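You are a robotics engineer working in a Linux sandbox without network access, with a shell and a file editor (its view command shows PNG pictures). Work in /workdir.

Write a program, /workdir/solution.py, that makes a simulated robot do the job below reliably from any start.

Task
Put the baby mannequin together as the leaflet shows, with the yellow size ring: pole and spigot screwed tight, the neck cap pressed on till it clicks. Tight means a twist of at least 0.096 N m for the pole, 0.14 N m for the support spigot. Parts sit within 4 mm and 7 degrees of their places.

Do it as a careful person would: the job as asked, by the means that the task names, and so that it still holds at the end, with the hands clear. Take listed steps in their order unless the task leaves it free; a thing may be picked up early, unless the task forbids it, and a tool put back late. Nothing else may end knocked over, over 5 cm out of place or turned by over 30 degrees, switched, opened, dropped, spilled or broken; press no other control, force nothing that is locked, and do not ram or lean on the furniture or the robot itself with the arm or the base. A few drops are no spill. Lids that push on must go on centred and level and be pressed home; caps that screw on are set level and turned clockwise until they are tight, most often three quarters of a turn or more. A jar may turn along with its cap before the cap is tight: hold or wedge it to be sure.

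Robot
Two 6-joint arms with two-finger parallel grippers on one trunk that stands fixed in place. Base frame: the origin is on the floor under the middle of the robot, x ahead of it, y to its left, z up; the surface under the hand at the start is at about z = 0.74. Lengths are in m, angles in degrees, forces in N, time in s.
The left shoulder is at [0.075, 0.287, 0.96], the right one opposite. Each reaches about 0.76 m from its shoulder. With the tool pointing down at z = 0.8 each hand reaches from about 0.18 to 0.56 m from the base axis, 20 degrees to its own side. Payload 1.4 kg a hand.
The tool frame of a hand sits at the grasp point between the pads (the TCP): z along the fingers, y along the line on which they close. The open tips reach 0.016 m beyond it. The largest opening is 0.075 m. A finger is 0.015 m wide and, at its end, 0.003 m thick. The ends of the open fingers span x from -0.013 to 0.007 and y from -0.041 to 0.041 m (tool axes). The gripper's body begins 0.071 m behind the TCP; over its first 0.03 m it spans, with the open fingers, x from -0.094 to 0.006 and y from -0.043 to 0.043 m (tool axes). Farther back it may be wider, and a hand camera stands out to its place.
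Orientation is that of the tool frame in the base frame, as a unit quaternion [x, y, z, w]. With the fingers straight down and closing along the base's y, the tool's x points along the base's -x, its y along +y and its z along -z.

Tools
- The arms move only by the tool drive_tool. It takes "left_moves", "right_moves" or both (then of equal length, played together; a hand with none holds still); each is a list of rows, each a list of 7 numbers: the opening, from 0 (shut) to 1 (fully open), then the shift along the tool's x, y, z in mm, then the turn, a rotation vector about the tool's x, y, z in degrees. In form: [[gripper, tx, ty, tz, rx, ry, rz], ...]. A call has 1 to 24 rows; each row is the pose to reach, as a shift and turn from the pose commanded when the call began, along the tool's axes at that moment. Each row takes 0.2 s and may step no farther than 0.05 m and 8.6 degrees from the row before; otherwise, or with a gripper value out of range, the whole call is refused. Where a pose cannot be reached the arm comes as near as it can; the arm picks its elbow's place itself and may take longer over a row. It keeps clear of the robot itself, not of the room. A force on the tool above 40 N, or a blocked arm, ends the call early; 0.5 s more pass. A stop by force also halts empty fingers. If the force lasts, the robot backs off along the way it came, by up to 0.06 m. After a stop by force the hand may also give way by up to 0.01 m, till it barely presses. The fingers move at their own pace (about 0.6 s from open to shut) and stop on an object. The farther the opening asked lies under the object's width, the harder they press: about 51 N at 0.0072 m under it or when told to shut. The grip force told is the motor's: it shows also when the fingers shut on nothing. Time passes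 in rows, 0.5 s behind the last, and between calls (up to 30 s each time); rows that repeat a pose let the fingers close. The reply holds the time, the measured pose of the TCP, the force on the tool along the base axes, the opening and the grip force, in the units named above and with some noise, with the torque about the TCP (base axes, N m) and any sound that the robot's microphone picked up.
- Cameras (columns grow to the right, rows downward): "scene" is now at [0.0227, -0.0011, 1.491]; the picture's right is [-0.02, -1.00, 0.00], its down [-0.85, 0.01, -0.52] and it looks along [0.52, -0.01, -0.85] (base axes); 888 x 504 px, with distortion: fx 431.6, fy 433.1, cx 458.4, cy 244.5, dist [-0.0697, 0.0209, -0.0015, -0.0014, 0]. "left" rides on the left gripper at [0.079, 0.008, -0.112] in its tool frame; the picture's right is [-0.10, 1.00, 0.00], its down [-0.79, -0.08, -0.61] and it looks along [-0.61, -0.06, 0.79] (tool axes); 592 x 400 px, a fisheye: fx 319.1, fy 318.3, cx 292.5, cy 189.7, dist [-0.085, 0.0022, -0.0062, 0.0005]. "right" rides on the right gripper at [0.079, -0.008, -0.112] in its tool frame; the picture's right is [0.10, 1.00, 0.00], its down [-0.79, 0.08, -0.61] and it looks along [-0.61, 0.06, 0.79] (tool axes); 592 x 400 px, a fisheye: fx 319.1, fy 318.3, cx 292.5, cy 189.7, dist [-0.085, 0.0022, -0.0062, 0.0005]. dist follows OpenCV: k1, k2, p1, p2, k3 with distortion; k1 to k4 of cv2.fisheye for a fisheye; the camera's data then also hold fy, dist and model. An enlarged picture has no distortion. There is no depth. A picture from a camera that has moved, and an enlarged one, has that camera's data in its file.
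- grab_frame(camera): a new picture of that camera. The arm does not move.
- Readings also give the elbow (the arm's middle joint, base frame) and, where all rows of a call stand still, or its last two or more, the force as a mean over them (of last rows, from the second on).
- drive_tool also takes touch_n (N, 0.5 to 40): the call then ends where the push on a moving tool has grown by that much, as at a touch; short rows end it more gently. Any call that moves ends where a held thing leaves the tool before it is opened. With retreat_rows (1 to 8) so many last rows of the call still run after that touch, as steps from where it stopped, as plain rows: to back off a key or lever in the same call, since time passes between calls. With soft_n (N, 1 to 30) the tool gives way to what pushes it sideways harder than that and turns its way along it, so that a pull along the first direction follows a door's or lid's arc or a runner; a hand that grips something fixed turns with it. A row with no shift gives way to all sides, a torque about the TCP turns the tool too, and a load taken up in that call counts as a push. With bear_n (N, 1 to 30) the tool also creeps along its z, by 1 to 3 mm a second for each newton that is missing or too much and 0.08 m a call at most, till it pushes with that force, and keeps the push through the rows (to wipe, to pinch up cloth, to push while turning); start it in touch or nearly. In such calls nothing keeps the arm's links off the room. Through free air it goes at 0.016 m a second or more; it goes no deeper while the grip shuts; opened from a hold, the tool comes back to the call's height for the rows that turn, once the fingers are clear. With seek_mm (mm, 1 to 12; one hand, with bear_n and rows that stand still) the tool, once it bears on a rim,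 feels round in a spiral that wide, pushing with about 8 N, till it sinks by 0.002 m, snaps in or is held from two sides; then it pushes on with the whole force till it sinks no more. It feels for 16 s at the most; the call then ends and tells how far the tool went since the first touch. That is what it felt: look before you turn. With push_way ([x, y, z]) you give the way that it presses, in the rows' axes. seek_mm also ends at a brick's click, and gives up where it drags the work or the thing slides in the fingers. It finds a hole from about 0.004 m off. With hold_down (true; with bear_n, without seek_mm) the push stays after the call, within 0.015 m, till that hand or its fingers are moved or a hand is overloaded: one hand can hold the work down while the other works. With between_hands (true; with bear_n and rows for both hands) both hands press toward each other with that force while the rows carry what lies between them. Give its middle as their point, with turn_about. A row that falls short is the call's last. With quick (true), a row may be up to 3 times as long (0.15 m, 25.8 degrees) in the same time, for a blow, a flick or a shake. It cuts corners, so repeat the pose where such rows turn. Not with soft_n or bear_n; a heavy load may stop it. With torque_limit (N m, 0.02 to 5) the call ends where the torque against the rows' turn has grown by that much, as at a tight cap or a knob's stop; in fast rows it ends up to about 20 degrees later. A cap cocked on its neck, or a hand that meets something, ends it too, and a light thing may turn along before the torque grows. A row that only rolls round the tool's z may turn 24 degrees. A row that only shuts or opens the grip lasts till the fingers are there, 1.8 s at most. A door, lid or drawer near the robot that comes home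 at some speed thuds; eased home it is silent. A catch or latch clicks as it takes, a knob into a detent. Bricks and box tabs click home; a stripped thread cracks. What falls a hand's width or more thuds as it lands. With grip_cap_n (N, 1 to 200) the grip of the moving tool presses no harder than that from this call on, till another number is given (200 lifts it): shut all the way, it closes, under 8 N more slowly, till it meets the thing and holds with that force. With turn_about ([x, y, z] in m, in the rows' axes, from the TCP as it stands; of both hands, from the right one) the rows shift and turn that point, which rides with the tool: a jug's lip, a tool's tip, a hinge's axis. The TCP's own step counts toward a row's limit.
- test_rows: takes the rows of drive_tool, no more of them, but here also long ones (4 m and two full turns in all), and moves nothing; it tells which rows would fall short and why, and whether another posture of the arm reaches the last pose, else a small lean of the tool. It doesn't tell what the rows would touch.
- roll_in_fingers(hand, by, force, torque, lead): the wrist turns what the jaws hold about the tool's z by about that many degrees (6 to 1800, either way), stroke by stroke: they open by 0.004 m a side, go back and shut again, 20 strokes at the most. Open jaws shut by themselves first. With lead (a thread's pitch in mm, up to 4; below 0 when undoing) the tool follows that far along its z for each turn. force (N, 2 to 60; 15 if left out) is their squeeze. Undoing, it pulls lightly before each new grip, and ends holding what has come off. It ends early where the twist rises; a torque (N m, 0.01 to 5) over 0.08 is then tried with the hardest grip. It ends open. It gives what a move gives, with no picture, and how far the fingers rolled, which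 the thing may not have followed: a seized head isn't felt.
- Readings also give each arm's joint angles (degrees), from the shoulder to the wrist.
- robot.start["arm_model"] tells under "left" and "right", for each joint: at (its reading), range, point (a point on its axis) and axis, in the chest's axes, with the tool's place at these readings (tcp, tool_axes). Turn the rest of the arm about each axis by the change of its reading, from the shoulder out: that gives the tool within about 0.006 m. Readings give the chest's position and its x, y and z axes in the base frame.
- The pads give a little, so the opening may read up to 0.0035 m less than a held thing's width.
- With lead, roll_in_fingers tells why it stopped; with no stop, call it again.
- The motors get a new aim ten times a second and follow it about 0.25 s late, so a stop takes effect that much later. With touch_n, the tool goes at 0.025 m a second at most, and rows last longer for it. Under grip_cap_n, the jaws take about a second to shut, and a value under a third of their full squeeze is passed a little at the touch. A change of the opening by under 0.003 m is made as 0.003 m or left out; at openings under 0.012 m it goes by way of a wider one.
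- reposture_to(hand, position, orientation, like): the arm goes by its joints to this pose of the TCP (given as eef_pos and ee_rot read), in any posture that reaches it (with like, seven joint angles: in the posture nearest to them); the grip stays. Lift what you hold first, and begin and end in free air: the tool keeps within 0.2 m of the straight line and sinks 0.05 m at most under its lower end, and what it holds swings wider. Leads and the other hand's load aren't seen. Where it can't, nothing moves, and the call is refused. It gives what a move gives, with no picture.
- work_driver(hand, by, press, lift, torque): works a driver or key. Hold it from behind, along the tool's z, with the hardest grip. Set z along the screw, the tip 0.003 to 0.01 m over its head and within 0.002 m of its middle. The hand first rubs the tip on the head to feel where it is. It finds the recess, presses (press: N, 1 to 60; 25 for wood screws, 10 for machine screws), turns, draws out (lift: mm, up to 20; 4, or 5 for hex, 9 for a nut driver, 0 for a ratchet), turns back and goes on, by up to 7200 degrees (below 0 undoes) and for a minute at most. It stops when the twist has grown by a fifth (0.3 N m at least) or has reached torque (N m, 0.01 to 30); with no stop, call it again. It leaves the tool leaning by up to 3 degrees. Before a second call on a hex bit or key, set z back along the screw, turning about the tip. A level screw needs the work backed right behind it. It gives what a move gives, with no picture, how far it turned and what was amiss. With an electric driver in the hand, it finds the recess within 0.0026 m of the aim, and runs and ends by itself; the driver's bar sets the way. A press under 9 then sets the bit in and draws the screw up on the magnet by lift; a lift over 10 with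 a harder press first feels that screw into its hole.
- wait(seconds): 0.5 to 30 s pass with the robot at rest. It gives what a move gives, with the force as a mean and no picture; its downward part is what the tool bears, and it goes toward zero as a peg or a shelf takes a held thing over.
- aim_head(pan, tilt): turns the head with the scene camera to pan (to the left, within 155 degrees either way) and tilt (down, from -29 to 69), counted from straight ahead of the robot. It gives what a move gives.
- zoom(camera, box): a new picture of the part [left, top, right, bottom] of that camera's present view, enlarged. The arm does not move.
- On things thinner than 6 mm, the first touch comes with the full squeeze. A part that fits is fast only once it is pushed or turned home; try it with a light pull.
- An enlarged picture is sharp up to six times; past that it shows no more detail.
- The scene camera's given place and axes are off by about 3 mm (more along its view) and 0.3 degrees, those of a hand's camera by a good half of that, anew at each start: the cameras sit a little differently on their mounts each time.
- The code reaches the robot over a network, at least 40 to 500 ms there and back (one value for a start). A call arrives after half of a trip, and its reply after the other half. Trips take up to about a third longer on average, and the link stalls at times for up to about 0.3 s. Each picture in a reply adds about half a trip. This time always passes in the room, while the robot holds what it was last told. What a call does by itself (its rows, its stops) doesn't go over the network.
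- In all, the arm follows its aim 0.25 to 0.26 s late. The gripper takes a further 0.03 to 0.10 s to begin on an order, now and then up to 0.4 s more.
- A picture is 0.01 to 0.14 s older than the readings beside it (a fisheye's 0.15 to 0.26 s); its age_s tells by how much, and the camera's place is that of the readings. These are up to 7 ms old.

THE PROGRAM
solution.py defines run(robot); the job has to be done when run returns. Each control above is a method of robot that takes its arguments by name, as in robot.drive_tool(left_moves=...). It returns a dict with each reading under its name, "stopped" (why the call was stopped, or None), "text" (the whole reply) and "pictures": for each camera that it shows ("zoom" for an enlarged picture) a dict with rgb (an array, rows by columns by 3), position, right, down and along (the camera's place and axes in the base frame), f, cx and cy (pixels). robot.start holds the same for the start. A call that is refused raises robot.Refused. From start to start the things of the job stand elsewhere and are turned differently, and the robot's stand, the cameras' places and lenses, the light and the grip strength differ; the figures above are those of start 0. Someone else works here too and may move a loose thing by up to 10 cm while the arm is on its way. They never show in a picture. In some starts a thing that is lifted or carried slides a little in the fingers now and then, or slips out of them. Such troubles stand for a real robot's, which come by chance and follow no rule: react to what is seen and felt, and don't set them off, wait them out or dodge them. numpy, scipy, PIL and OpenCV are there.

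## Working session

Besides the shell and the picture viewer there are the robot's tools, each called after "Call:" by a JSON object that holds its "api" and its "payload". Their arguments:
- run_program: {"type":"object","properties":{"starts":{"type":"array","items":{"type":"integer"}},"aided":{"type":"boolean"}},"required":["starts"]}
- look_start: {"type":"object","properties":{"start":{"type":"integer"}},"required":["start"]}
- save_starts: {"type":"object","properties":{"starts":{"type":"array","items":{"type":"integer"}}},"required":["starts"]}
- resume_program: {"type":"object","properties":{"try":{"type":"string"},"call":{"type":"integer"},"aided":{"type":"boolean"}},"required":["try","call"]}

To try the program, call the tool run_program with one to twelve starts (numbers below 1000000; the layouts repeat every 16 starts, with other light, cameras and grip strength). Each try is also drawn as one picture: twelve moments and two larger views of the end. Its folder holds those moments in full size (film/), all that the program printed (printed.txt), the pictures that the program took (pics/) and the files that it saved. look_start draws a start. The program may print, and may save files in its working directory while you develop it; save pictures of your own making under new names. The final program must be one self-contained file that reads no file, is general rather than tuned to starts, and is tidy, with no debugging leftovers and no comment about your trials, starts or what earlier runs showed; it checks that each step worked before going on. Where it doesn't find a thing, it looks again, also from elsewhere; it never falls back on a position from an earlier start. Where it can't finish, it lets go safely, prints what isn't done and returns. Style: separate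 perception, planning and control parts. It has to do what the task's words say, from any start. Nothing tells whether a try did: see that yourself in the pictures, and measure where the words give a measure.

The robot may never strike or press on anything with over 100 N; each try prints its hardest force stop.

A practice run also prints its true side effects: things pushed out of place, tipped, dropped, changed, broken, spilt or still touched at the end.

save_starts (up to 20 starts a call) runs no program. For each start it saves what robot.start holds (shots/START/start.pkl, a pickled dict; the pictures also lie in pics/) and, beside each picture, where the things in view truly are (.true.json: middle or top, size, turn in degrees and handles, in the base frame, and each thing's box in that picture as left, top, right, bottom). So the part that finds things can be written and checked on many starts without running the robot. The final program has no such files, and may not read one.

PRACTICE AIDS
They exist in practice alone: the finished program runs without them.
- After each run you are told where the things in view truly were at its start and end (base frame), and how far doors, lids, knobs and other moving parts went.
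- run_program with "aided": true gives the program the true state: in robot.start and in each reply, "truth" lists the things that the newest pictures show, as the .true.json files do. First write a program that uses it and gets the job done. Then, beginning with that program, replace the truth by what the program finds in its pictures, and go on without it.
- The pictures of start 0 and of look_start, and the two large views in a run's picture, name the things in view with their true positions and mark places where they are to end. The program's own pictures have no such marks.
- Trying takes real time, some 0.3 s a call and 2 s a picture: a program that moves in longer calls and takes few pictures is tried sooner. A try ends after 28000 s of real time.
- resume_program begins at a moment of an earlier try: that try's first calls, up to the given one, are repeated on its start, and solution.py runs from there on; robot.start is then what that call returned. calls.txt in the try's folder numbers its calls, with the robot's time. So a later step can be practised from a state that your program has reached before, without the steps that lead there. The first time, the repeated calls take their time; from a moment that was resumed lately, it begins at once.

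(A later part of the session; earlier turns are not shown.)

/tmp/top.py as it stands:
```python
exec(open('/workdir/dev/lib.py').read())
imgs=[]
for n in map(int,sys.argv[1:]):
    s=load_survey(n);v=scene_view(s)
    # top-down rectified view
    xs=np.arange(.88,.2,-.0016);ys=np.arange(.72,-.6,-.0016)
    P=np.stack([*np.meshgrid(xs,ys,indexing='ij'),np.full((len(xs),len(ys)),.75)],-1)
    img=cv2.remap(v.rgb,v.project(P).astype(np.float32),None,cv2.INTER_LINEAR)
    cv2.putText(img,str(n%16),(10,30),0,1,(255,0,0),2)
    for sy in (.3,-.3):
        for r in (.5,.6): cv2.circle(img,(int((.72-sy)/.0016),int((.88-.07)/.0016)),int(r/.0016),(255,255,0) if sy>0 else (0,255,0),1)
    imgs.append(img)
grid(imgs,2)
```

Call:
{"api": "run_program", "payload": {"starts": [81,82,83,84,86,87,88,89,94,95], "aided": true}}

```text
start 81: the program ran to its end; ended at 1799 s after 1021 calls; force stops 0; side effects: none; picture: runs/035_start81/film.png
truly, at the start (base frame, m): mannequin foot middle [0.426, 0.123, 0.756], turned 6.0 degrees; cover ring middle [0.286, 0.18, 0.746], turned 14.0 degrees; yellow size ring middle [0.697, -0.1, 0.749], turned 88.0 degrees; hip piece middle [0.441, 0.307, 0.807], turned 168.0 degrees; waist piece middle [0.616, 0.194, 0.787], turned 89.0 degrees; chest piece middle [0.516, 0.529, 0.809], turned -53.0 degrees; neck piece middle [0.332, -0.286, 0.761], turned -158.0 degrees; mannequin arm middle [0.617, -0.104, 0.772], turned 0.0 degrees; mannequin arm middle [0.467, -0.027, 0.761], turned -62.0 degrees; pole middle [0.407, 0.026, 0.749], turned -80.0 degrees; support spigot middle [0.451, -0.26, 0.752], turned -93.0 degrees; neck cap middle [0.556, -0.229, 0.753], turned 14.0 degrees; peg board middle [0.332,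 -0.09, 0.752], turned -90.0 degrees; returns tray middle [0.49, -0.73, 0.775], turned -86.0 degrees; blue size ring middle [0.422, -0.19, 0.749], turned -90.0 degrees; arm holder middle [0.517, -0.106, 0.817], turned -90.0 degrees
truly, at the end (base frame, m): mannequin foot middle [0.42, 0.121, 0.756], turned -107.0 degrees; cover ring middle [0.42, 0.121, 0.756], turned -60.0 degrees; yellow size ring middle [0.421, 0.12, 0.771], turned 59.0 degrees; hip piece middle [0.42, 0.121, 0.864], turned 91.0 degrees; waist piece middle [0.42, 0.121, 0.954], turned 91.0 degrees; chest piece middle [0.42, 0.121, 1.046], turned -90.0 degrees; neck piece middle [0.421, 0.121, 1.114], turned -123.0 degrees; mannequin arm middle [0.419, 0.233, 0.997], turned 90.0 degrees; mannequin arm middle [0.421, 0.009, 0.997], turned -90.0 degrees; neck cap middle [0.421, 0.121, 1.14], turned 54.0 degrees; returns tray middle [0.49, -0.73, 0.775], turned -86.0 degrees
The mannequin is put together.

start 82: the program ran to its end; ended at 1757 s after 1094 calls; force stops 0; side effects: none; picture: runs/035_start82/film.png
truly, at the start (base frame, m): mannequin foot middle [0.522, 0.111, 0.756], turned -92.0 degrees; cover ring middle [0.351, 0.062, 0.746], turned -22.0 degrees; yellow size ring middle [0.506, -0.018, 0.749], turned 169.0 degrees; hip piece middle [0.392, 0.361, 0.807], turned -144.0 degrees; waist piece middle [0.615, 0.43, 0.787], turned 91.0 degrees; chest piece middle [0.439, 0.58, 0.809], turned 60.0 degrees; neck piece middle [0.476, -0.35, 0.761], turned 138.0 degrees; mannequin arm middle [0.611, -0.176, 0.767], turned 21.0 degrees; mannequin arm middle [0.504, -0.134, 0.763], turned 20.0 degrees; pole middle [0.346, 0.173, 0.749], turned -50.0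 degrees; support spigot middle [0.337, -0.302, 0.752], turned 119.0 degrees; neck cap middle [0.666, -0.296, 0.753], turned -106.0 degrees; blue size ring middle [0.471, -0.188, 0.749], turned -89.0 degrees; peg board middle [0.382, -0.09, 0.752], turned -90.0 degrees; arm holder middle [0.569, -0.136, 0.817], turned -89.0 degrees; returns tray middle [0.54, -0.73, 0.775], turned -86.0 degrees
truly, at the end (base frame, m): mannequin foot middle [0.471, 0.125, 0.756], turned -168.0 degrees; cover ring middle [0.471, 0.125, 0.756], turned -111.0 degrees; yellow size ring middle [0.472, 0.126, 0.771], turned 161.0 degrees; hip piece middle [0.471, 0.126, 0.864], turned -94.0 degrees; waist piece middle [0.471, 0.125, 0.954], turned 86.0 degrees; chest piece middle [0.471, 0.125, 1.046], turned -94.0 degrees; neck piece middle [0.471, 0.124, 1.114], turned 166.0 degrees; mannequin arm middle [0.463, 0.013, 0.997], turned -94.0 degrees; mannequin arm middle [0.479, 0.237, 0.997], turned 86.0 degrees; neck cap middle [0.471, 0.124, 1.14], turned -102.0 degrees
The mannequin is put together.

start 83: the program ran to its end; ended at 1485 s after 965 calls; force stops 0; side effects: none; picture: runs/035_start83/film.png
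truly, at the start (base frame, m): mannequin foot middle [0.482, 0.179, 0.756], turned 89.0 degrees; cover ring middle [0.342, 0.165, 0.746], turned 66.0 degrees; yellow size ring middle [0.368, -0.184, 0.749], turned 93.0 degrees; hip piece middle [0.358, 0.404, 0.807], turned -85.0 degrees; waist piece middle [0.54, 0.391, 0.787], turned -78.0 degrees; chest piece middle [0.543, 0.596, 0.809], turned -82.0 degrees; neck piece middle [0.682, -0.01, 0.761], turned 69.0 degrees; mannequin arm middle [0.488, -0.01, 0.763], turned 142.0 degrees; mannequin arm middle [0.567, -0.153, 0.809], turned -43.0 degrees; pole middle [0.521, -0.243, 0.749], turned 100.0 degrees; support spigot middle [0.428, 0.054, 0.752], turned 133.0 degrees; neck cap middle [0.321, -0.263, 0.753], turned -54.0 degrees; peg board middle [0.332, -0.04, 0.752], turned -90.0 degrees; blue size ring middle [0.422, -0.14, 0.749], turned -90.0 degrees; arm holder middle [0.52, -0.09, 0.817], turned -90.0 degrees
truly, at the end (base frame, m): mannequin foot middle [0.482, 0.176, 0.756], turned 24.0 degrees; cover ring middle [0.482, 0.176, 0.756], turned 12.0 degrees; yellow size ring middle [0.482, 0.177, 0.771], turned 87.0 degrees; hip piece middle [0.482, 0.177, 0.864], turned -93.0 degrees; waist piece middle [0.482, 0.177, 0.954], turned -93.0 degrees; chest piece middle [0.483, 0.176, 1.046], turned -93.0 degrees; neck piece middle [0.483, 0.176, 1.114], turned 71.0 degrees; mannequin arm middle [0.488, 0.288, 0.997], turned 87.0 degrees; mannequin arm middle [0.477, 0.064, 0.997], turned -93.0 degrees; neck cap middle [0.483, 0.176, 1.14], turned -3.0 degrees; returns tray middle [0.49, -0.68, 0.775], turned -86.0 degrees
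The mannequin is put together.

start 84: the program ran to its end; ended at 1557 s after 989 calls; force stops 0; side effects: none; picture: runs/035_start84/film.png
truly, at the start (base frame, m): mannequin foot middle [0.494, 0.128, 0.756], turned 95.0 degrees; cover ring middle [0.733, 0.037, 0.746], turned -103.0 degrees; yellow size ring middle [0.346, 0.039, 0.749], turned 95.0 degrees; hip piece middle [0.399, 0.347, 0.807], turned -80.0 degrees; waist piece middle [0.567, 0.359, 0.787], turned -84.0 degrees; chest piece middle [0.463, 0.579, 0.809], turned 14.0 degrees; neck piece middle [0.575, -0.28, 0.761], turned 77.0 degrees; mannequin arm middle [0.461, -0.253, 0.762], turned -145.0 degrees; mannequin arm middle [0.468, -0.111, 0.761], turned -24.0 degrees; pole middle [0.311, 0.229, 0.749], turned 38.0 degrees; support spigot middle [0.692, 0.1, 0.752], turned 84.0 degrees; neck cap middle [0.497, -0.305, 0.753], turned 83.0 degrees; blue size ring middle [0.472, -0.19, 0.749], turned -90.0 degrees; peg board middle [0.379, -0.09, 0.752], turned -91.0 degrees; arm holder middle [0.561, -0.149, 0.817], turned -85.0 degrees
truly, at the end (base frame, m): mannequin foot middle [0.427, 0.137, 0.756], turned 1.0 degrees; cover ring middle [0.427, 0.136, 0.756], turned -127.0 degrees; yellow size ring middle [0.426, 0.136, 0.771], turned 56.0 degrees; hip piece middle [0.427, 0.137, 0.864], turned -94.0 degrees; waist piece middle [0.427, 0.136, 0.954], turned -94.0 degrees; chest piece middle [0.427, 0.136, 1.046], turned -93.0 degrees; neck piece middle [0.428, 0.136, 1.114], turned 129.0 degrees; mannequin arm middle [0.421, 0.024, 0.997], turned -93.0 degrees; mannequin arm middle [0.433, 0.248, 0.997], turned 87.0 degrees; neck cap middle [0.428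, 0.136, 1.14], turned 137.0 degrees
The mannequin is put together.

start 86: the program ran to its end; ended at 2465 s after 1280 calls; force stops 0; side effects: none; picture: runs/035_start86/film.png
truly, at the start (base frame, m): mannequin foot middle [0.508, 0.154, 0.756], turned -87.0 degrees; cover ring middle [0.559, 0.015, 0.746], turned 19.0 degrees; yellow size ring middle [0.67, 0.143, 0.749], turned 118.0 degrees; hip piece middle [0.389, 0.368, 0.807], turned -87.0 degrees; waist piece middle [0.588, 0.356, 0.787], turned 79.0 degrees; chest piece middle [0.543, 0.565, 0.809], turned 131.0 degrees; neck piece middle [0.44, -0.269, 0.761], turned 156.0 degrees; mannequin arm middle [0.604, -0.348, 0.763], turned 47.0 degrees; mannequin arm middle [0.687, -0.122, 0.763], turned -123.0 degrees; pole middle [0.385, 0.015, 0.749], turned 162.0 degrees; support spigot middle [0.402, -0.057, 0.765], turned 106.0 degrees; neck cap middle [0.407, -0.383, 0.753], turned -104.0 degrees; peg board middle [0.427, -0.073, 0.752], turned -61.0 degrees; blue size ring middle [0.472, -0.19, 0.749], turned -90.0 degrees
truly, at the end (base frame, m): mannequin foot middle [0.396, 0.148, 0.756], turned 133.0 degrees; cover ring middle [0.395, 0.148, 0.756], turned -119.0 degrees; yellow size ring middle [0.395, 0.148, 0.771], turned 54.0 degrees; hip piece middle [0.396, 0.149, 0.864], turned -94.0 degrees; waist piece middle [0.396, 0.149, 0.954], turned 86.0 degrees; chest piece middle [0.396, 0.149, 1.046], turned 86.0 degrees; neck piece middle [0.397, 0.148, 1.114], turned 174.0 degrees; mannequin arm middle [0.405, 0.261, 0.997], turned 86.0 degrees; mannequin arm middle [0.388, 0.037, 0.997], turned -94.0 degrees; neck cap middle [0.397, 0.148, 1.14],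 turned -38.0 degrees
The mannequin is put together.

start 87: the program ran to its end; ended at 1950 s after 1083 calls; force stops 0; side effects: wj blue ring was pushed out of place; picture: runs/035_start87/film.png
truly, at the start (base frame, m): mannequin foot middle [0.559, 0.179, 0.756], turned 86.0 degrees; cover ring middle [0.422, -0.192, 0.746], turned 153.0 degrees; yellow size ring middle [0.739, -0.131, 0.749], turned 28.0 degrees; hip piece middle [0.456, 0.374, 0.807], turned -80.0 degrees; waist piece middle [0.608, 0.393, 0.787], turned -87.0 degrees; chest piece middle [0.526, 0.592, 0.809], turned -34.0 degrees; neck piece middle [0.47, -0.293, 0.761], turned -149.0 degrees; mannequin arm middle [0.64, 0.026, 0.764], turned -96.0 degrees; mannequin arm middle [0.555, -0.028, 0.764], turned 28.0 degrees; pole middle [0.391, 0.188, 0.749], turned -110.0 degrees; support spigot middle [0.456, -0.13, 0.752], turned -81.0 degrees; neck cap middle [0.567, -0.229, 0.753], turned 102.0 degrees; peg board middle [0.436, -0.037, 0.752], turned -87.0 degrees; blue size ring middle [0.522, -0.14, 0.749], turned -90.0 degrees
truly, at the end (base frame, m): mannequin foot middle [0.482, 0.143, 0.756], turned -22.0 degrees; cover ring middle [0.482, 0.143, 0.756], turned 83.0 degrees; yellow size ring middle [0.482, 0.144, 0.771], turned -49.0 degrees; hip piece middle [0.482, 0.144, 0.864], turned -90.0 degrees; waist piece middle [0.482, 0.145, 0.954], turned -90.0 degrees; chest piece middle [0.482, 0.145, 1.046], turned -91.0 degrees; neck piece middle [0.483, 0.145, 1.114], turned -97.0 degrees; mannequin arm middle [0.48, 0.033, 0.997], turned -91.0 degrees; mannequin arm middle [0.484, 0.257, 0.997], turned 89.0 degrees; neck cap middle [0.483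, 0.145, 1.14], turned 136.0 degrees
The mannequin is put together.

start 88: the program ran to its end; ended at 2068 s after 1016 calls; force stops 0; side effects: none; picture: runs/035_start88/film.png
truly, at the start (base frame, m): mannequin foot middle [0.481, 0.01, 0.756], turned -74.0 degrees; cover ring middle [0.736, 0.004, 0.746], turned 77.0 degrees; yellow size ring middle [0.431, -0.319, 0.749], turned 128.0 degrees; hip piece middle [0.465, 0.242, 0.807], turned -84.0 degrees; waist piece middle [0.66, 0.243, 0.787], turned -101.0 degrees; chest piece middle [0.491, 0.474, 0.809], turned 148.0 degrees; neck piece middle [0.416, -0.431, 0.761], turned 164.0 degrees; mannequin arm middle [0.697, -0.265, 0.812], turned -32.0 degrees; mannequin arm middle [0.578, -0.236, 0.808], turned 173.0 degrees; pole middle [0.518, -0.102, 0.749], turned 54.0 degrees; support spigot middle [0.678, -0.136, 0.752], turned 22.0 degrees; neck cap middle [0.54, -0.466, 0.753], turned 30.0 degrees; blue size ring middle [0.534, -0.281, 0.749], turned -105.0 degrees; peg board middle [0.44, -0.186, 0.752], turned -88.0 degrees; returns tray middle [0.59, -0.83, 0.775], turned -86.0 degrees
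truly, at the end (base frame, m): mannequin foot middle [0.429, 0.068, 0.756], turned -167.0 degrees; cover ring middle [0.429, 0.068, 0.756], turned -21.0 degrees; yellow size ring middle [0.429, 0.068, 0.771], turned 85.0 degrees; hip piece middle [0.429, 0.068, 0.864], turned -89.0 degrees; waist piece middle [0.429, 0.068, 0.954], turned -89.0 degrees; chest piece middle [0.429, 0.068, 1.046], turned 90.0 degrees; neck piece middle [0.416, -0.431, 0.761], turned 164.0 degrees; mannequin arm middle [0.804, -0.132, 0.761], turned -133.0 degrees; mannequin arm middle [0.429, -0.044, 0.997], turned -90.0 degrees; neck cap middle [0.54, -0.466, 0.753], turned 30.0 degrees; arm holder middle [0.641, -0.258, 0.817], turned -105.0 degrees; blue size ring middle [0.534, -0.281, 0.749], turned -105.0 degrees; peg board middle [0.44, -0.186, 0.752], turned -88.0 degrees; bagged jumper middle [0.93, -0.46, 0.824], turned -88.0 degrees; bagged jumper middle [0.93, -0.46, 0.79], turned -91.0 degrees
ABORTED

start 89: the program ran to its end; ended at 1625 s after 916 calls; force stops 0; side effects: none; picture: runs/035_start89/film.png
truly, at the start (base frame, m): mannequin foot middle [0.504, 0.062, 0.756], turned -99.0 degrees; cover ring middle [0.677, 0.091, 0.746], turned 112.0 degrees; yellow size ring middle [0.346, 0.111, 0.749], turned -87.0 degrees; hip piece middle [0.409, 0.366, 0.807], turned -86.0 degrees; waist piece middle [0.604, 0.301, 0.787], turned 155.0 degrees; chest piece middle [0.584, 0.506, 0.809], turned -55.0 degrees; neck piece middle [0.367, -0.261, 0.761], turned -94.0 degrees; mannequin arm middle [0.614, -0.322, 0.762], turned -141.0 degrees; mannequin arm middle [0.629, -0.094, 0.761], turned -45.0 degrees; pole middle [0.424,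 -0.185, 0.749], turned 157.0 degrees; support spigot middle [0.601, -0.035, 0.752], turned 59.0 degrees; neck cap middle [0.368, -0.389, 0.753], turned -99.0 degrees; peg board middle [0.351, -0.111, 0.752], turned -90.0 degrees; blue size ring middle [0.442, -0.211, 0.749], turned -90.0 degrees; returns tray middle [0.54, -0.78, 0.775], turned -86.0 degrees
truly, at the end (base frame, m): mannequin foot middle [0.455, 0.172, 0.756], turned 161.0 degrees; cover ring middle [0.455, 0.171, 0.756], turned 39.0 degrees; yellow size ring middle [0.456, 0.172, 0.771], turned 166.0 degrees; hip piece middle [0.455, 0.172, 0.864], turned -86.0 degrees; waist piece middle [0.455, 0.173, 0.954], turned -86.0 degrees; chest piece middle [0.455, 0.173, 1.046], turned -87.0 degrees; neck piece middle [0.456, 0.173, 1.114], turned -46.0 degrees; mannequin arm middle [0.461, 0.061, 0.997], turned -87.0 degrees; mannequin arm middle [0.449, 0.285, 0.997], turned 93.0 degrees; neck cap middle [0.456, 0.173, 1.14], turned -34.0 degrees
The mannequin is put together.

start 94: the program ran to its end; ended at 1188 s after 565 calls; force stops 0; side effects: none; picture: runs/035_start94/film.png
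truly, at the start (base frame, m): mannequin foot middle [0.464, 0.159, 0.756], turned -174.0 degrees; cover ring middle [0.633, -0.243, 0.746], turned -4.0 degrees; yellow size ring middle [0.415, -0.295, 0.749], turned 19.0 degrees; hip piece middle [0.494, 0.379, 0.807], turned -82.0 degrees; waist piece middle [0.701, 0.131, 0.787], turned -68.0 degrees; chest piece middle [0.473, 0.615, 0.809], turned 172.0 degrees; neck piece middle [0.379, -0.199, 0.761], turned -17.0 degrees; mannequin arm middle [0.687, -0.184, 0.761], turned -175.0 degrees; mannequin arm middle [0.551, -0.037, 0.766], turned -160.0 degrees; pole middle [0.317, -0.167, 0.749], turned -68.0 degrees; support spigot middle [0.671, -0.044, 0.752], turned 2.0 degrees; neck cap middle [0.515, -0.236, 0.753], turned 95.0 degrees; peg board middle [0.382, -0.04, 0.752], turned -90.0 degrees; blue size ring middle [0.472, -0.14, 0.749], turned -90.0 degrees; returns tray middle [0.54, -0.68, 0.775], turned -86.0 degrees; arm holder middle [0.564, -0.104, 0.817], turned -88.0 degrees
truly, at the end (base frame, m): mannequin foot middle [0.464, 0.159, 0.756], turned -174.0 degrees; cover ring middle [0.465, 0.16, 0.756], turned 44.0 degrees; yellow size ring middle [0.464, 0.159, 0.771], turned 23.0 degrees; hip piece middle [0.494, 0.379, 0.807], turned -82.0 degrees; waist piece middle [0.369, 0.487, 0.787], turned -30.0 degrees; chest piece middle [0.473, 0.615, 0.809], turned 172.0 degrees; neck piece middle [0.38, -0.201, 0.761], turned -16.0 degrees; mannequin arm middle [0.42, -0.345, 0.762], turned 0.0 degrees; mannequin arm middle [0.612, -0.328, 0.763], turned 166.0 degrees; pole middle [0.464, 0.159, 0.795], turned 148.0 degrees; support spigot middle [0.715, -0.092, 0.752], turned -54.0 degrees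; neck cap middle [0.515, -0.236, 0.753], turned 95.0 degrees; arm holder middle [0.564, -0.104, 0.817], turned -88.0 degrees; blue size ring middle [0.472, -0.14, 0.749], turned -90.0 degrees; bagged jumper middle [0.88, -0.31, 0.79], turned -91.0 degrees; bagged jumper middle [0.881, -0.311, 0.824], turned -88.0 degrees
ABORTED

start 95: the program ran to its end; ended at 1631 s after 874 calls; force stops 0; side effects: none; picture: runs/035_start95/film.png
truly, at the start (base frame, m): mannequin foot middle [0.454, 0.017, 0.756], turned -178.0 degrees; cover ring middle [0.697, -0.17, 0.746], turned 123.0 degrees; yellow size ring middle [0.385, -0.383, 0.749], turned 176.0 degrees; hip piece middle [0.469, 0.278, 0.807], turned 87.0 degrees; waist piece middle [0.646, 0.153, 0.787], turned 93.0 degrees; chest piece middle [0.496, 0.458, 0.809], turned -165.0 degrees; neck piece middle [0.451, -0.426, 0.761], turned 173.0 degrees; mannequin arm middle [0.565, -0.031, 0.762], turned 30.0 degrees; mannequin arm middle [0.475, -0.285, 0.761], turned -101.0 degrees; pole middle [0.528, -0.393, 0.749], turned 116.0 degrees; support spigot middle [0.317, -0.217, 0.752], turned 167.0 degrees; neck cap middle [0.552, -0.486, 0.753], turned 167.0 degrees; peg board middle [0.381, -0.24, 0.752], turned -90.0 degrees; arm holder middle [0.514, -0.199, 0.817], turned -123.0 degrees; blue size ring middle [0.472, -0.34, 0.749], turned -90.0 degrees
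truly, at the end (base frame, m): mannequin foot middle [0.378, 0.044, 0.756], turned 65.0 degrees; cover ring middle [0.378, 0.043, 0.756], turned 49.0 degrees; yellow size ring middle [0.378, 0.044, 0.771], turned 140.0 degrees; hip piece middle [0.378, 0.044, 0.864], turned 89.0 degrees; waist piece middle [0.377, 0.045, 0.954], turned 89.0 degrees; chest piece middle [0.377, 0.045, 1.046], turned 89.0 degrees; neck piece middle [0.377, 0.046, 1.114], turned -153.0 degrees; mannequin arm middle [0.375, -0.067, 0.997], turned -91.0 degrees; mannequin arm middle [0.379, 0.157, 0.997], turned 89.0 degrees; neck cap middle [0.377, 0.046, 1.14], turned -125.0 degrees; blue size ring middle [0.472, -0.34, 0.749], turned -90.0 degrees; peg board middle [0.381, -0.24, 0.752], turned -90.0 degrees
The mannequin is put together.
```

```bash
cd /workdir; for s in 81 82 83 84 86 87 88 89 94 95; do echo "--- $s"; grep -h -E '^(===== trouble|PRINT|END|ABORT|set aside)|desync|HEARD' runs/035_start$s/out.txt | cut -c1-170 | head -30; done
```

```text
--- 81
set aside arm
  desync [-0.08  1.09 -1.72  7.04  0.1  -0.25]
    HEARD stopped in row 7 (left hand): the held thing left the tool; the commanded pose is now the measured one
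PRINT The waist: the waist has slipped out of the fingers.
===== trouble @567 sim 1090 real 1747 cpu 184
    HEARD heard: snap
PRINT The mannequin is put together.
END sim 1794.4 real 2900 cpu 302 MB 890 {'drive_tool': (600, 1835), 'aim_head': (1, 1), 'grab_frame': (165, 228), 'zoom': (254, 300), 'reposture_to': (1, 1)}
--- 82
PRINT The neck: the neck is not where it was.
===== trouble @888 sim 1473 real 2400 cpu 231
    HEARD heard: snap
PRINT The mannequin is put together.
END sim 1753.0 real 2833 cpu 272 MB 749 {'drive_tool': (650, 1839), 'aim_head': (1, 1), 'grab_frame': (177, 230), 'zoom': (266, 281)}
--- 83
set aside neck
PRINT The chest: the chest or the foot is not where it was.
===== trouble @640 sim 1036 real 1709 cpu 169
    HEARD heard: snap
PRINT The mannequin is put together.
END sim 1483.6 real 2518 cpu 258 MB 714 {'drive_tool': (574, 1609), 'aim_head': (1, 1), 'grab_frame': (155, 193), 'zoom': (235, 228)}
--- 84
    HEARD heard: snap
PRINT The mannequin is put together.
END sim 1556.0 real 2720 cpu 270 MB 716 {'drive_tool': (582, 1789), 'aim_head': (1, 1), 'grab_frame': (165, 201), 'zoom': (241, 223)}
--- 86
PRINT The pole: the pole does not go on.
===== trouble @248 sim 440 real 808 cpu 88
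PRINT The pole: the pole does not go on.
===== trouble @415 sim 705 real 1201 cpu 115
PRINT The arm: a pose is out of reach.
===== trouble @1026 sim 1981 real 3069 cpu 308
    HEARD heard: snap
PRINT The mannequin is put together.
END sim 2457.1 real 3739 cpu 379 MB 676 {'drive_tool': (785, 2363), 'aim_head': (1, 2), 'grab_frame': (201, 312), 'zoom': (293, 455)}
--- 87
PRINT The yellow: the fingers have missed the yellow.
===== trouble @287 sim 550 real 922 cpu 96
set aside arm
PRINT The hip: the arm is not where it was.
===== trouble @535 sim 1021 real 1638 cpu 161
PRINT The neck: the neck is not where it was.
===== trouble @883 sim 1600 real 2598 cpu 275
    HEARD heard: snap
PRINT The mannequin is put together.
END sim 1944.8 real 3109 cpu 347 MB 740 {'drive_tool': (619, 1898), 'aim_head': (1, 2), 'grab_frame': (181, 248), 'zoom': (282, 349)}
--- 88
PRINT The arm: the arm is not where it was.
===== trouble @906 sim 1826 real 2745 cpu 290
PRINT The arm: found no way to handle the arm.
===== trouble @927 sim 1838 real 2789 cpu 302
PRINT The arm: found no way to handle the arm.
===== trouble @932 sim 1838 real 2810 cpu 309
PRINT The arm: found no way to handle the arm.
===== trouble @937 sim 1838 real 2828 cpu 315
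PRINT The arm: found no way to handle the arm.
===== trouble @942 sim 1838 real 2848 cpu 323
PRINT The arm: found no way to handle the arm.
===== trouble @947 sim 1838 real 2869 cpu 331
PRINT The arm: the arm is not where it was.
===== trouble @971 sim 1952 real 2941 cpu 344
PRINT The arm: the fingers have missed the arm.
===== trouble @1016 sim 2068 real 3077 cpu 383
ABORTED
END sim 2067.6 real 3077 cpu 383 MB 420 {'drive_tool': (536, 1784), 'aim_head': (1, 2), 'grab_frame': (160, 256), 'zoom': (319, 440)}
--- 89
    HEARD heard: snap
PRINT The mannequin is put together.
END sim 1619.3 real 2638 cpu 241 MB 759 {'drive_tool': (538, 1687), 'aim_head': (1, 1), 'grab_frame': (151, 211), 'zoom': (226, 278)}
--- 94
set aside arm
    HEARD stopped in row 6 (right hand): the held thing left the tool; the commanded pose is now the measured one
PRINT The spigot: the arm has slipped out of the fingers.
===== trouble @297 sim 556 real 1009 cpu 139
set aside arm
PRINT The spigot: the spigot is not where it was.
===== trouble @368 sim 716 real 1323 cpu 252
set aside waist
set aside waist
PRINT The spigot: the spigot is not where it was.
===== trouble @447 sim 929 real 1696 cpu 375
PRINT The spigot: a pose is out of reach.
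===== trouble @463 sim 972 real 1765 cpu 393
set aside arm
PRINT The spigot: the spigot is not where it was.
===== trouble @526 sim 1122 real 2047 cpu 477
PRINT The spigot: the spigot is not where it was.
===== trouble @539 sim 1143 real 2080 cpu 483
PRINT The spigot: the spigot is not where it was.
===== trouble @552 sim 1165 real 2115 cpu 488
PRINT The spigot: found no way to handle the spigot.
===== trouble @565 sim 1187 real 2178 cpu 513
ABORTED
END sim 1187.1 real 2178 cpu 513 MB 887 {'drive_tool': (321, 1033), 'aim_head': (1, 2), 'grab_frame': (95, 140), 'zoom': (148, 165)}
--- 95
    HEARD heard: snap
PRINT The mannequin is put together.
END sim 1625.7 real 2660 cpu 281 MB 351 {'drive_tool': (524, 1655), 'aim_head': (1, 2), 'grab_frame': (138, 202), 'zoom': (211, 268)}
```

```bash
cd /workdir; cat dev/show.sh; cat dev/top.py | head -30; awk '/===== yellow1/{f=1} f' runs/035_start87/out.txt | cut -c1-200 | awk '/===== spigot1/{exit} {print}'
```

```text
#!/bin/bash
# dev/show.sh RUN_startS from to [all]: log lines between call numbers
python - "$@" <<'PY'
import sys,re
d,a,b=sys.argv[1],int(sys.argv[2]),int(sys.argv[3]);full=len(sys.argv)>4;n=0
for l in open(f'/workdir/runs/{d}/out.txt'):
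    m=re.search(r'@(\d+)',l)
    if m: n=int(m.group(1))
    if a<=n<=b and 'stops so far' not in l[:26] and 'locate' not in l and (full or not re.match(r'    @\d+ look all',l)) and 'reconsider' not in l[:12] or a<=n<=b and full and 'reconsider' in l:
        l=re.sub(r' +',' ',l.rstrip());l=l.replace('[ ','[').replace(' ]',']')
        if 'File "' in l: l='  TB '+' '.join(re.findall(r'in (\w+)',l))
        if not full: l=re.sub(r' <foot [^>]*>','',l)
        print(l[:230])
PY
import sys;sys.path.insert(0,'/workdir/dev')
from lib import *
COL={CREAM:(240,220,190),WOOD:(170,110,50),YELLOW:(240,210,0),BLUE:(40,80,230),BOARD:(200,160,100),BLACK:(20,20,20),STEEL:(120,120,140),PAPER:(255,255,255),OTHER:(255,0,255)}
def top(c,k=620,extra=()):
    img=np.full((int(.72*k),int(1.3*k),3),185,np.uint8);px=lambda P:np.c_[(.68-P[...,1].ravel())*k,(.92-P[...,0].ravel())*k]
    t=c.table;P=t.points[(t.inside<0)|t.clutter];U=px(P).astype(int)
    for u in U: cv2.rectangle(img,tuple(u-1),tuple(u+1),(110,130,110),-1)
    fs=[(apply(b.world(),q),m) for b in list(c.things)+list(extra) for q,m in zip(b.shape.quads,b.shape.material)]
    for q,m in sorted(fs,key=lambda f:f[0][:,2].mean()): cv2.fillConvexPoly(img,(px(q)*16).astype(np.int32),[int(x*(.75+.25*abs(unit(np.cross(q[2]-q[0],q[3]-q[1]))[2]))) for x in COL[m]],cv2.LINE_AA,4)
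    for h in c.hands:
        for r in (.6,.7): cv2.circle(img,tuple(px(h.base()[:3,3])[0].astype(int)),int(r*k),(255,0,0),1,cv2.LINE_AA)
    return img
if __name__=='__main__':
    imgs=[]
    for L in map(int,sys.argv[1:]):
        i=top(known_cell(L));cv2.putText(i,str(L),(5,25),0,.9,(0,0,0),2);imgs.append(i)
    grid(imgs,2)
===== yellow1 @261 sim 505 real 871 cpu 92
    @268 look* all 0.82 foot [0.82] n221 d7.3/1.5 <foot [485 142 756] y60 t0 err [2.4 4.7 1.2] t0>
plan yellow @268 cpu94 6.74 ['r w34 t53'] True [487 146 762]
    @272 look all 0.67 r2.2 yellow [0.8, 0.0] n63 d1.4/0.9 <yellow [ 739 -131  749] y28 t0 err [ 4.8  2.8 -0.2] t0>
    @275 look all 0.66 r0.9 yellow [0.82, 0.0] n70 d1.5/2.7 <yellow [ 739 -131  749] y28 t0 err [ 6.2  3.3 -0.2] t0>
  trimmed [ -5.44  -1.92  -0.26   5.02 -17.24  -2.51]
  width 0.0 34.0 36.7
PRINT The yellow: the fingers have missed the yellow.
    hand, goal = handling.fetch(body, goals, joint.rise)   File "solution.py", line 2825, in fetch     ~~~~~~~~~^^^^^^^^^^^^^^^^^^^^^     self.grip(hold, body)   File "solution.py", line 2704, in grip
===== trouble @287 sim 550 real 922 cpu 96
===== yellow1 @290 sim 560 real 930 cpu 96
    @295 look DENIED all 0.32 yellow [0.32] n9 d0.1/0.0 <yellow [ 729 -139  749] y-19 t0 err [16.2 11.1  0. ] t0>
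    @295 look* all 0.47 yellow [0.47] n15 d9.2/2.3 <yellow [ 729 -139  749] y-19 t0 err [ 7.1 12.3 -0.1] t0>
plan yellow @295 cpu97 7.74 ['r w34 t53'] True [487 146 763]
    @299 look all 0.58 r0.8 yellow [0.42, 0.04] n33 d1.7/1.8 <yellow [ 729 -139  749] y-19 t0 err [ 7.3 12.4 -1.7] t0>
    @299 look* all 0.69 r1.1 yellow [0.83, 0.0] n66 d8.1/4.6 <yellow [ 729 -139  749] y-19 t0 err [ 6.5  4.2 -0.9] t0>
plan yellow @299 cpu99 8.67 ['r w34 t53'] True [487 146 763]
    @302 look all 0.69 r1.0 yellow [0.8, 0.0] n63 d0.9/2.8 <yellow [ 729 -139  749] y-19 t0 err [ 6.3  3.6 -0.6] t1>
    @305 look all 0.66 r0.5 yellow [0.81, 0.0] n71 d0.2/0.6 <yellow [ 729 -139  749] y-19 t0 err [6.4 3.4 0.1] t0>
  trimmed [ 0.15 -1.1   0.09  5.47 11.77  1.86]
  width 31.0 34.0 52.1
    @316 look all 0.67 r1.5 yellow [0.64, 0.0, 0.75] n152 d2.4/0.6 <yellow [ 730 -141  790] y-17 t0 err [ 4.4  2.7 -0.2] t0>
plan yellow @316 cpu101 0.92 ['r w33 t53'] True [487 146 763]
    @321 look all 0.68 r2.6 yellow [0.75, 0.78, 0.0] n108 d0.9/2.2 <yellow [484 144 849] y30 t0 err [3.3 6.3 0.6] t3> foot [0.73, 0.73, 0.82] n190 d1.2/0.3 <foot [485 142 756] y60 t0 err [2.7 4.6 0.3]
    @326 look all 0.70 r0.4 yellow [0.76, 0.79] n165 d0.2/1.3 <yellow [483 141 839] y30 t13 err [4.2 6.  0.5] t10> foot [0.75, 0.6] n91 d0.5/0.1 <foot [485 142 756] y60 t0 err [3.1 4.4 0.5] t0>
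  @326 hover [-1.43 -0.79 12.16] of 55 [0.5 0.1 0.7]
    @333 look all 0.70 r1.0 yellow [0.78, 0.79] n165 d0.0/0.3 <yellow [484 139 838] y30 t13 err [3.9 6.5 0.5] t10> foot [0.78, 0.48] n94 d0.2/0.1 <foot [485 142 756] y60 t0 err [3.1 4.4 0.6] t0>
  @333 hover [-0.61  0.44 11.4 ] of 55 [-0.8  1.3 -0.2]
  @336 lowered [ 2.62  0.11 -3.7 ] of 55 [-2.4 -1.3  3.6]
  @337 drawn [-1.02  0.9  -6.79] of 55 [-2.4 -1.4  1.1]
  @339 slid 0 [ -1.3   -0.25 -21.65] of 55 [-0.2 -1.2  2.1]
  @340 slid 0 [ -0.91  -0.29 -31.83] of 55 [0.2 0.5 2.2]
  @341 slid 0 [ -0.99  -0.01 -42.69] of 55 [0.2 0.8 1.4]
  @342 slid 0 [ -0.88   0.06 -52.71] of 55 [ 0.  -1.1  1.7]
    @346 look all 0.68 r0.8 yellow [0.76, 0.74, 0.0] n116 d0.1/0.6 <yellow [485 142 776] y33 t2 err [3.9 5.8 0.2] t0> foot [0.68, 0.67, 0.84] n268 d0.5/1.3 <foot [485 142 756] y60 t0 err [3.2 4.5 0.3]
    @346 look all 0.67 r0.7 yellow [0.77, 0.73, 0.0] n116 d1.4/0.3 <yellow [485 142 776] y33 t2 err [3.8 5.6 0.1] t0> foot [0.71, 0.68, 0.84] n384 d0.5/1.2 <foot [485 142 756] y60 t0 err [3.2 4.5 0.3]
  align 0.75 [0.74]
  @346 seen True [ -0.24   0.21 -50.58] of 55 [-0.1  0.4  0. ]
    @351 look all 0.73 r1.3 yellow [0.75, 0.85] n57 d1.5/1.9 <yellow [485 142 771] y33 t0 err [1.9 4.2 0.9] t1> foot [0.73, 0.82] n288 d0.6/0.2 <foot [485 142 756] y60 t0 err [2.9 4.5 0.4] t0>
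    @351 look all 0.72 r1.2 yellow [0.74, 0.82] n56 d0.8/0.7 <yellow [485 142 771] y33 t0 err [2.2 4.4 0.7] t1> foot [0.73, 0.82] n281 d0.6/0.4 <foot [485 142 756] y60 t0 err [2.8 4.5 0.4] t0>
    @351 look all 0.67 r1.2 yellow [0.36, 0.71] n29 d1.3/0.6 <yellow [485 142 771] y33 t0 err [2.5 5.  4.2] t2> foot [0.61, 0.81] n256 d0.6/0.2 <foot [485 142 756] y60 t0 err [2.8 4.5 0.4] t0>
  align 0.76 [0.75, 0.41]
  seat True 0.86 0.65 <yellow [485 142 771] y33 t0 err [2.2 4.4 0.9] t1> <pole [485 142 795] y-131 t0 err [2.7 5.1 1.1] t0>
```

View /workdir/runs/035_start87/film.png

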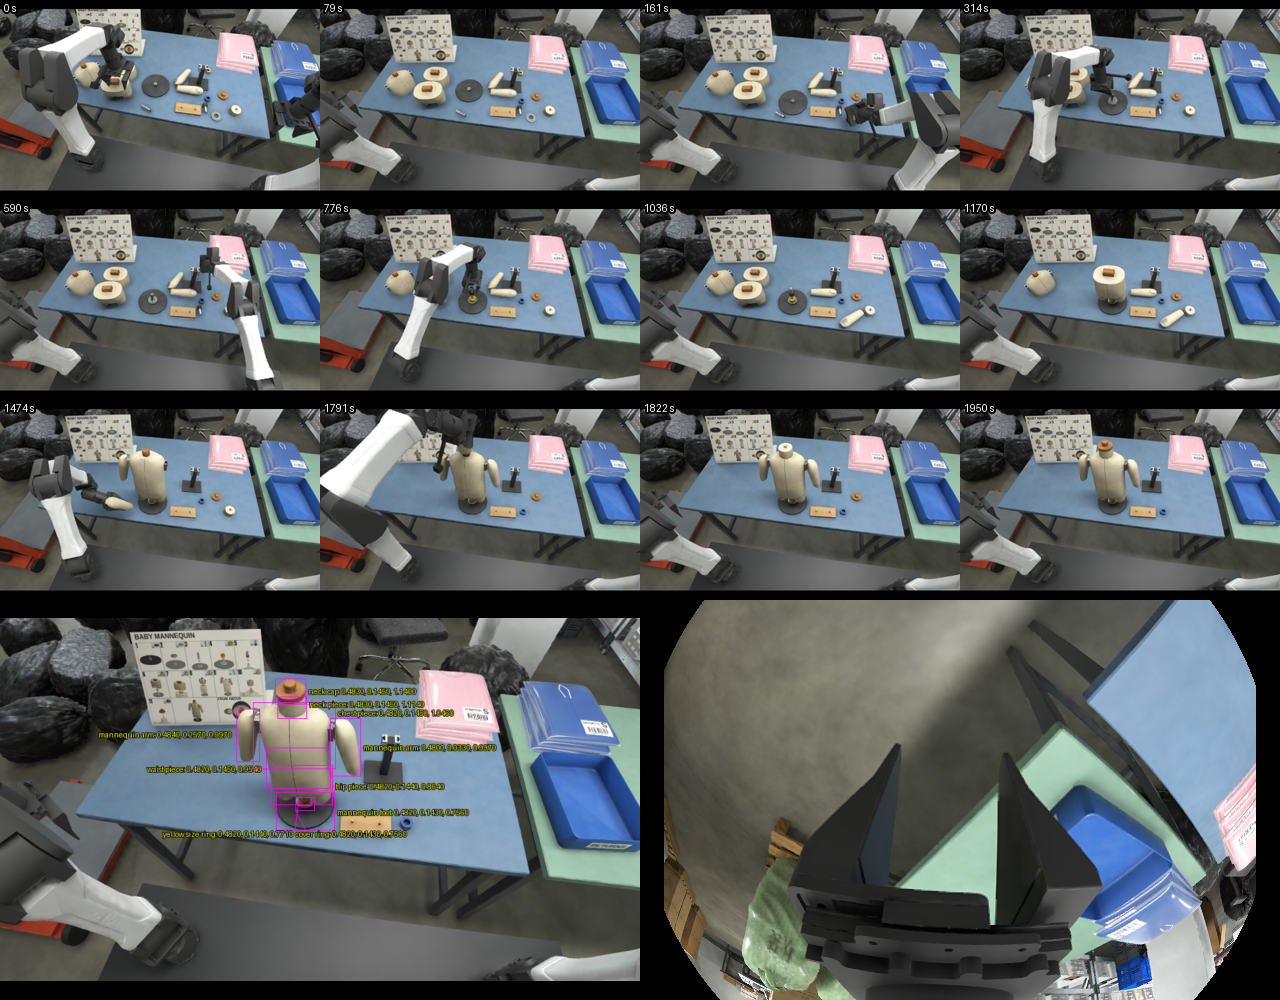

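```bash
cd /workdir; grep -n '=====' runs/035_start87/out.txt; grep -n 'blue' runs/035_start87/out.txt | cut -c1-200; dev/show.sh 035_start87 850 960 all | cut -c1-210
```

```text
11:===== cover1 @40 sim 78 real 274 cpu 49
49:===== pole1 @117 sim 224 real 501 cpu 71
94:===== yellow1 @261 sim 505 real 871 cpu 92
103:===== trouble @287 sim 550 real 922 cpu 96
104:===== yellow1 @290 sim 560 real 930 cpu 96
137:===== spigot1 @351 sim 651 real 1082 cpu 109
184:===== hip1 @494 sim 938 real 1505 cpu 134
204:===== trouble @535 sim 1021 real 1638 cpu 161
205:===== hip1 @539 sim 1036 real 1653 cpu 163
236:===== waist1 @594 sim 1104 real 1771 cpu 173
257:===== chest1 @637 sim 1163 real 1867 cpu 180
285:===== arm1 @686 sim 1233 real 1985 cpu 192
336:===== arm2 @767 sim 1391 real 2274 cpu 230
381:===== neck1 @852 sim 1559 real 2540 cpu 272
395:===== trouble @883 sim 1600 real 2598 cpu 275
396:===== neck1 @885 sim 1608 real 2606 cpu 276
443:===== cap1 @979 sim 1813 real 2894 cpu 324
1:  seek 1 ['<cap [ 567 -229  753] y102 t0 err [2.6 3.6 0.4] t0>', '<neck [ 470 -293  761] y-149 t0 err [2.1 3.5 0.5] t0>', '<arm [555 -28 764] y28 t102 err [1.7 3.5 2. ] t101>', '<yellow [ 739 -131  
444:    @985 look DENIED all 0.00 blue [0.0] n0 d0.0/0.0 <blue [ 452 -149  749] y-123 t0 err [72.6 12.4  0. ] t0>
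445:    @985 look* DENIED all 0.00 blue [0.0] n0 d0.0/0.0 <blue [ 452 -149  749] y-123 t0 err [72.6 12.4  0. ] t0>
446:    @998 look DENIED all 0.00 blue [0.0] n0 d0.0/0.0 <blue [ 452 -149  749] y-123 t0 err [72.6 12.4  0. ] t0>
447:    @998 look* DENIED all 0.00 blue [0.0] n0 d0.1/0.0 <blue [ 452 -149  749] y-123 t0 err [72.5 12.4  0. ] t0>
448:stray <blue [ 452 -149  749] y-123 t0 err [72.6 12.4  0. ] t0>
449:  seek 1 ['<blue [ 452 -149  749] y-123 t0 err [2.4 3.7 0. ] t0>']
 @852 look all 0.66 r0.4 arm [0.71, 0.81] n79 d3.1/5.3 <arm [480 33 997] y-91 t3 err [2.4 4.4 1.2] t2> foot [0.66, 0.63] n375 d0.1/0.3 <foot [482 143 756] y-22 t0 err [2.5 4.9 1.4] t1>
 @852 look all 0.66 r0.4 arm [0.71, 0.81] n79 d3.1/5.2 <arm [480 33 997] y-91 t3 err [2.4 4.4 1.2] t2> foot [0.66, 0.63] n376 d0.1/0.0 <foot [482 143 756] y-22 t0 err [2.5 4.9 1.4] t1>
 align 0.77 [0.77]
 seat True 1.97 1.91 <arm [480 33 997] y-91 t3 err [2.4 4.4 1.2] t2> <chest [482 145 1046] y-91 t0 err [2.7 4.4 0.1] t0>
===== neck1 @852 sim 1559 real 2540 cpu 272
plan neck @859 cpu272 5.18 ['r w54 t5'] False [430 -190 741]
 @862 look all 0.76 r2.4 neck [0.79, 0.79] n196 d0.4/1.9 <neck [470 -293 761] y-149 t0 err [1.9 3.4 0.5] t0>
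 @865 look all 0.75 r1.3 neck [0.78, 0.77] n191 d0.2/0.2 <neck [470 -293 761] y-149 t0 err [2. 3.4 0.5] t0>
 trimmed [0.68 0.03 0.75 0.72 2.8 -0.65]
 width 52.8 54.0 52.6
 @871 look all 0.73 r0.7 neck [0.76, 0.8, 0.65] n231 d0.6/2.9 <neck [473 -293 803] y-149 t0 err [2.7 3.4 -0.1] t0>
plan neck @871 cpu274 5.15 ['r w55 t5'] False [430 -190 741]
 @875 look all 0.73 r1.3 neck [0.78, 0.83, 0.63] n250 d0.2/0.1 <neck [424 -190 800] y-122 t1 err [2.9 2.9 0.1] t0>
 put down [-3.56 1.3 -1.41 3.69 8.21 5.55]
 @883 look DENIED all 0.46 r1.4 neck [0.04, 0.02] n8 d3.0/0.6 <neck [426 -203 807] y-121 t2 err [3. 13.1 -45.5] t0>
 @883 look* DENIED all 0.49 r1.5 neck [0.19, 0.04] n29 d12.9/1.1 <neck [426 -203 807] y-121 t2 err [8.2 4.6 -44.6] t0>
PRINT The neck: the neck is not where it was.
  TB fetch confirm
===== trouble @883 sim 1600 real 2598 cpu 275
===== neck1 @885 sim 1608 real 2606 cpu 276
 @890 look DENIED all 0.00 neck [0.0] n0 d0.0/0.0 <neck [170 -527 993] y160 t3 err [256.9 339.2 -231.5] t0>
 @890 look* DENIED all 0.00 neck [0.0] n0 d0.1/0.0 <neck [170 -527 993] y160 t3 err [256.9 339.2 -231.5] t0>
 @903 look DENIED all 0.00 neck [0.0] n0 d0.0/0.0 <neck [170 -527 993] y160 t3 err [256.9 339.2 -231.5] t0>
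 @903 look* DENIED all 0.00 neck [0.0] n0 d0.1/0.0 <neck [170 -527 993] y160 t3 err [256.9 339.2 -231.5] t0>
stray <neck [170 -527 993] y160 t3 err [256.9 339.2 -231.5] t0>
 seek 1 []
 seek 2 []
 seek 3 []
 seek 4 []
 seek 5 []
 seek 6 []
 seek 7 ['<neck [552 -120 761] y-88 t0 err [3.5 3.7 0.5] t0>']
plan neck @930 cpu311 4.01 ['l w54 t50'] True [485 149 1092]
 @935 look all 0.66 l2.0 neck [0.83, 0.0] n77 d0.9/0.2 <neck [552 -120 761] y-88 t0 err [2.9 4.4 0.4] t0>
 @938 look all 0.65 l0.4 neck [0.8, 0.0] n79 d0.3/0.5 <neck [552 -120 761] y-88 t0 err [2.9 4.7 0.5] t0>
 trimmed [1.08 0.8 0.05 2.87 -9.16 -0.03]
 width 52.6 54.0 52.0
 @952 look all 0.65 l2.2 neck [0.7, 0.0, 0.71] n141 d1.3/0.2 <neck [557 -126 808] y-87 t1 err [2.3 3.8 0.1] t1>
plan neck @952 cpu317 0.53 ['l w55 t51'] True [485 149 1092]
 @957 look all 0.62 l1.6 neck [0.63, 0.6, 0.8] n118 d0.4/0.4 <neck [483 144 1155] y-100 t0 err [3. 4.2 1.2] t0> foot [0.54, 0.4, 0.74] n99 d0.8/0.1 <foot [482 143 756] y-22 t0 err [2.1 4.6 1.7] t1>
 @957 look* all 0.61 l1.5 neck [0.61, 0.6, 0.8] n118 d0.4/0.6 <neck [483 144 1155] y-100 t0 err [2.9 4.2 1.3] t0> foot [0.54, 0.41, 0.75] n100 d1.1/0.0 <foot [482 143 756] y-22 t0 err [1.8 4.5 1.7] t1>
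```

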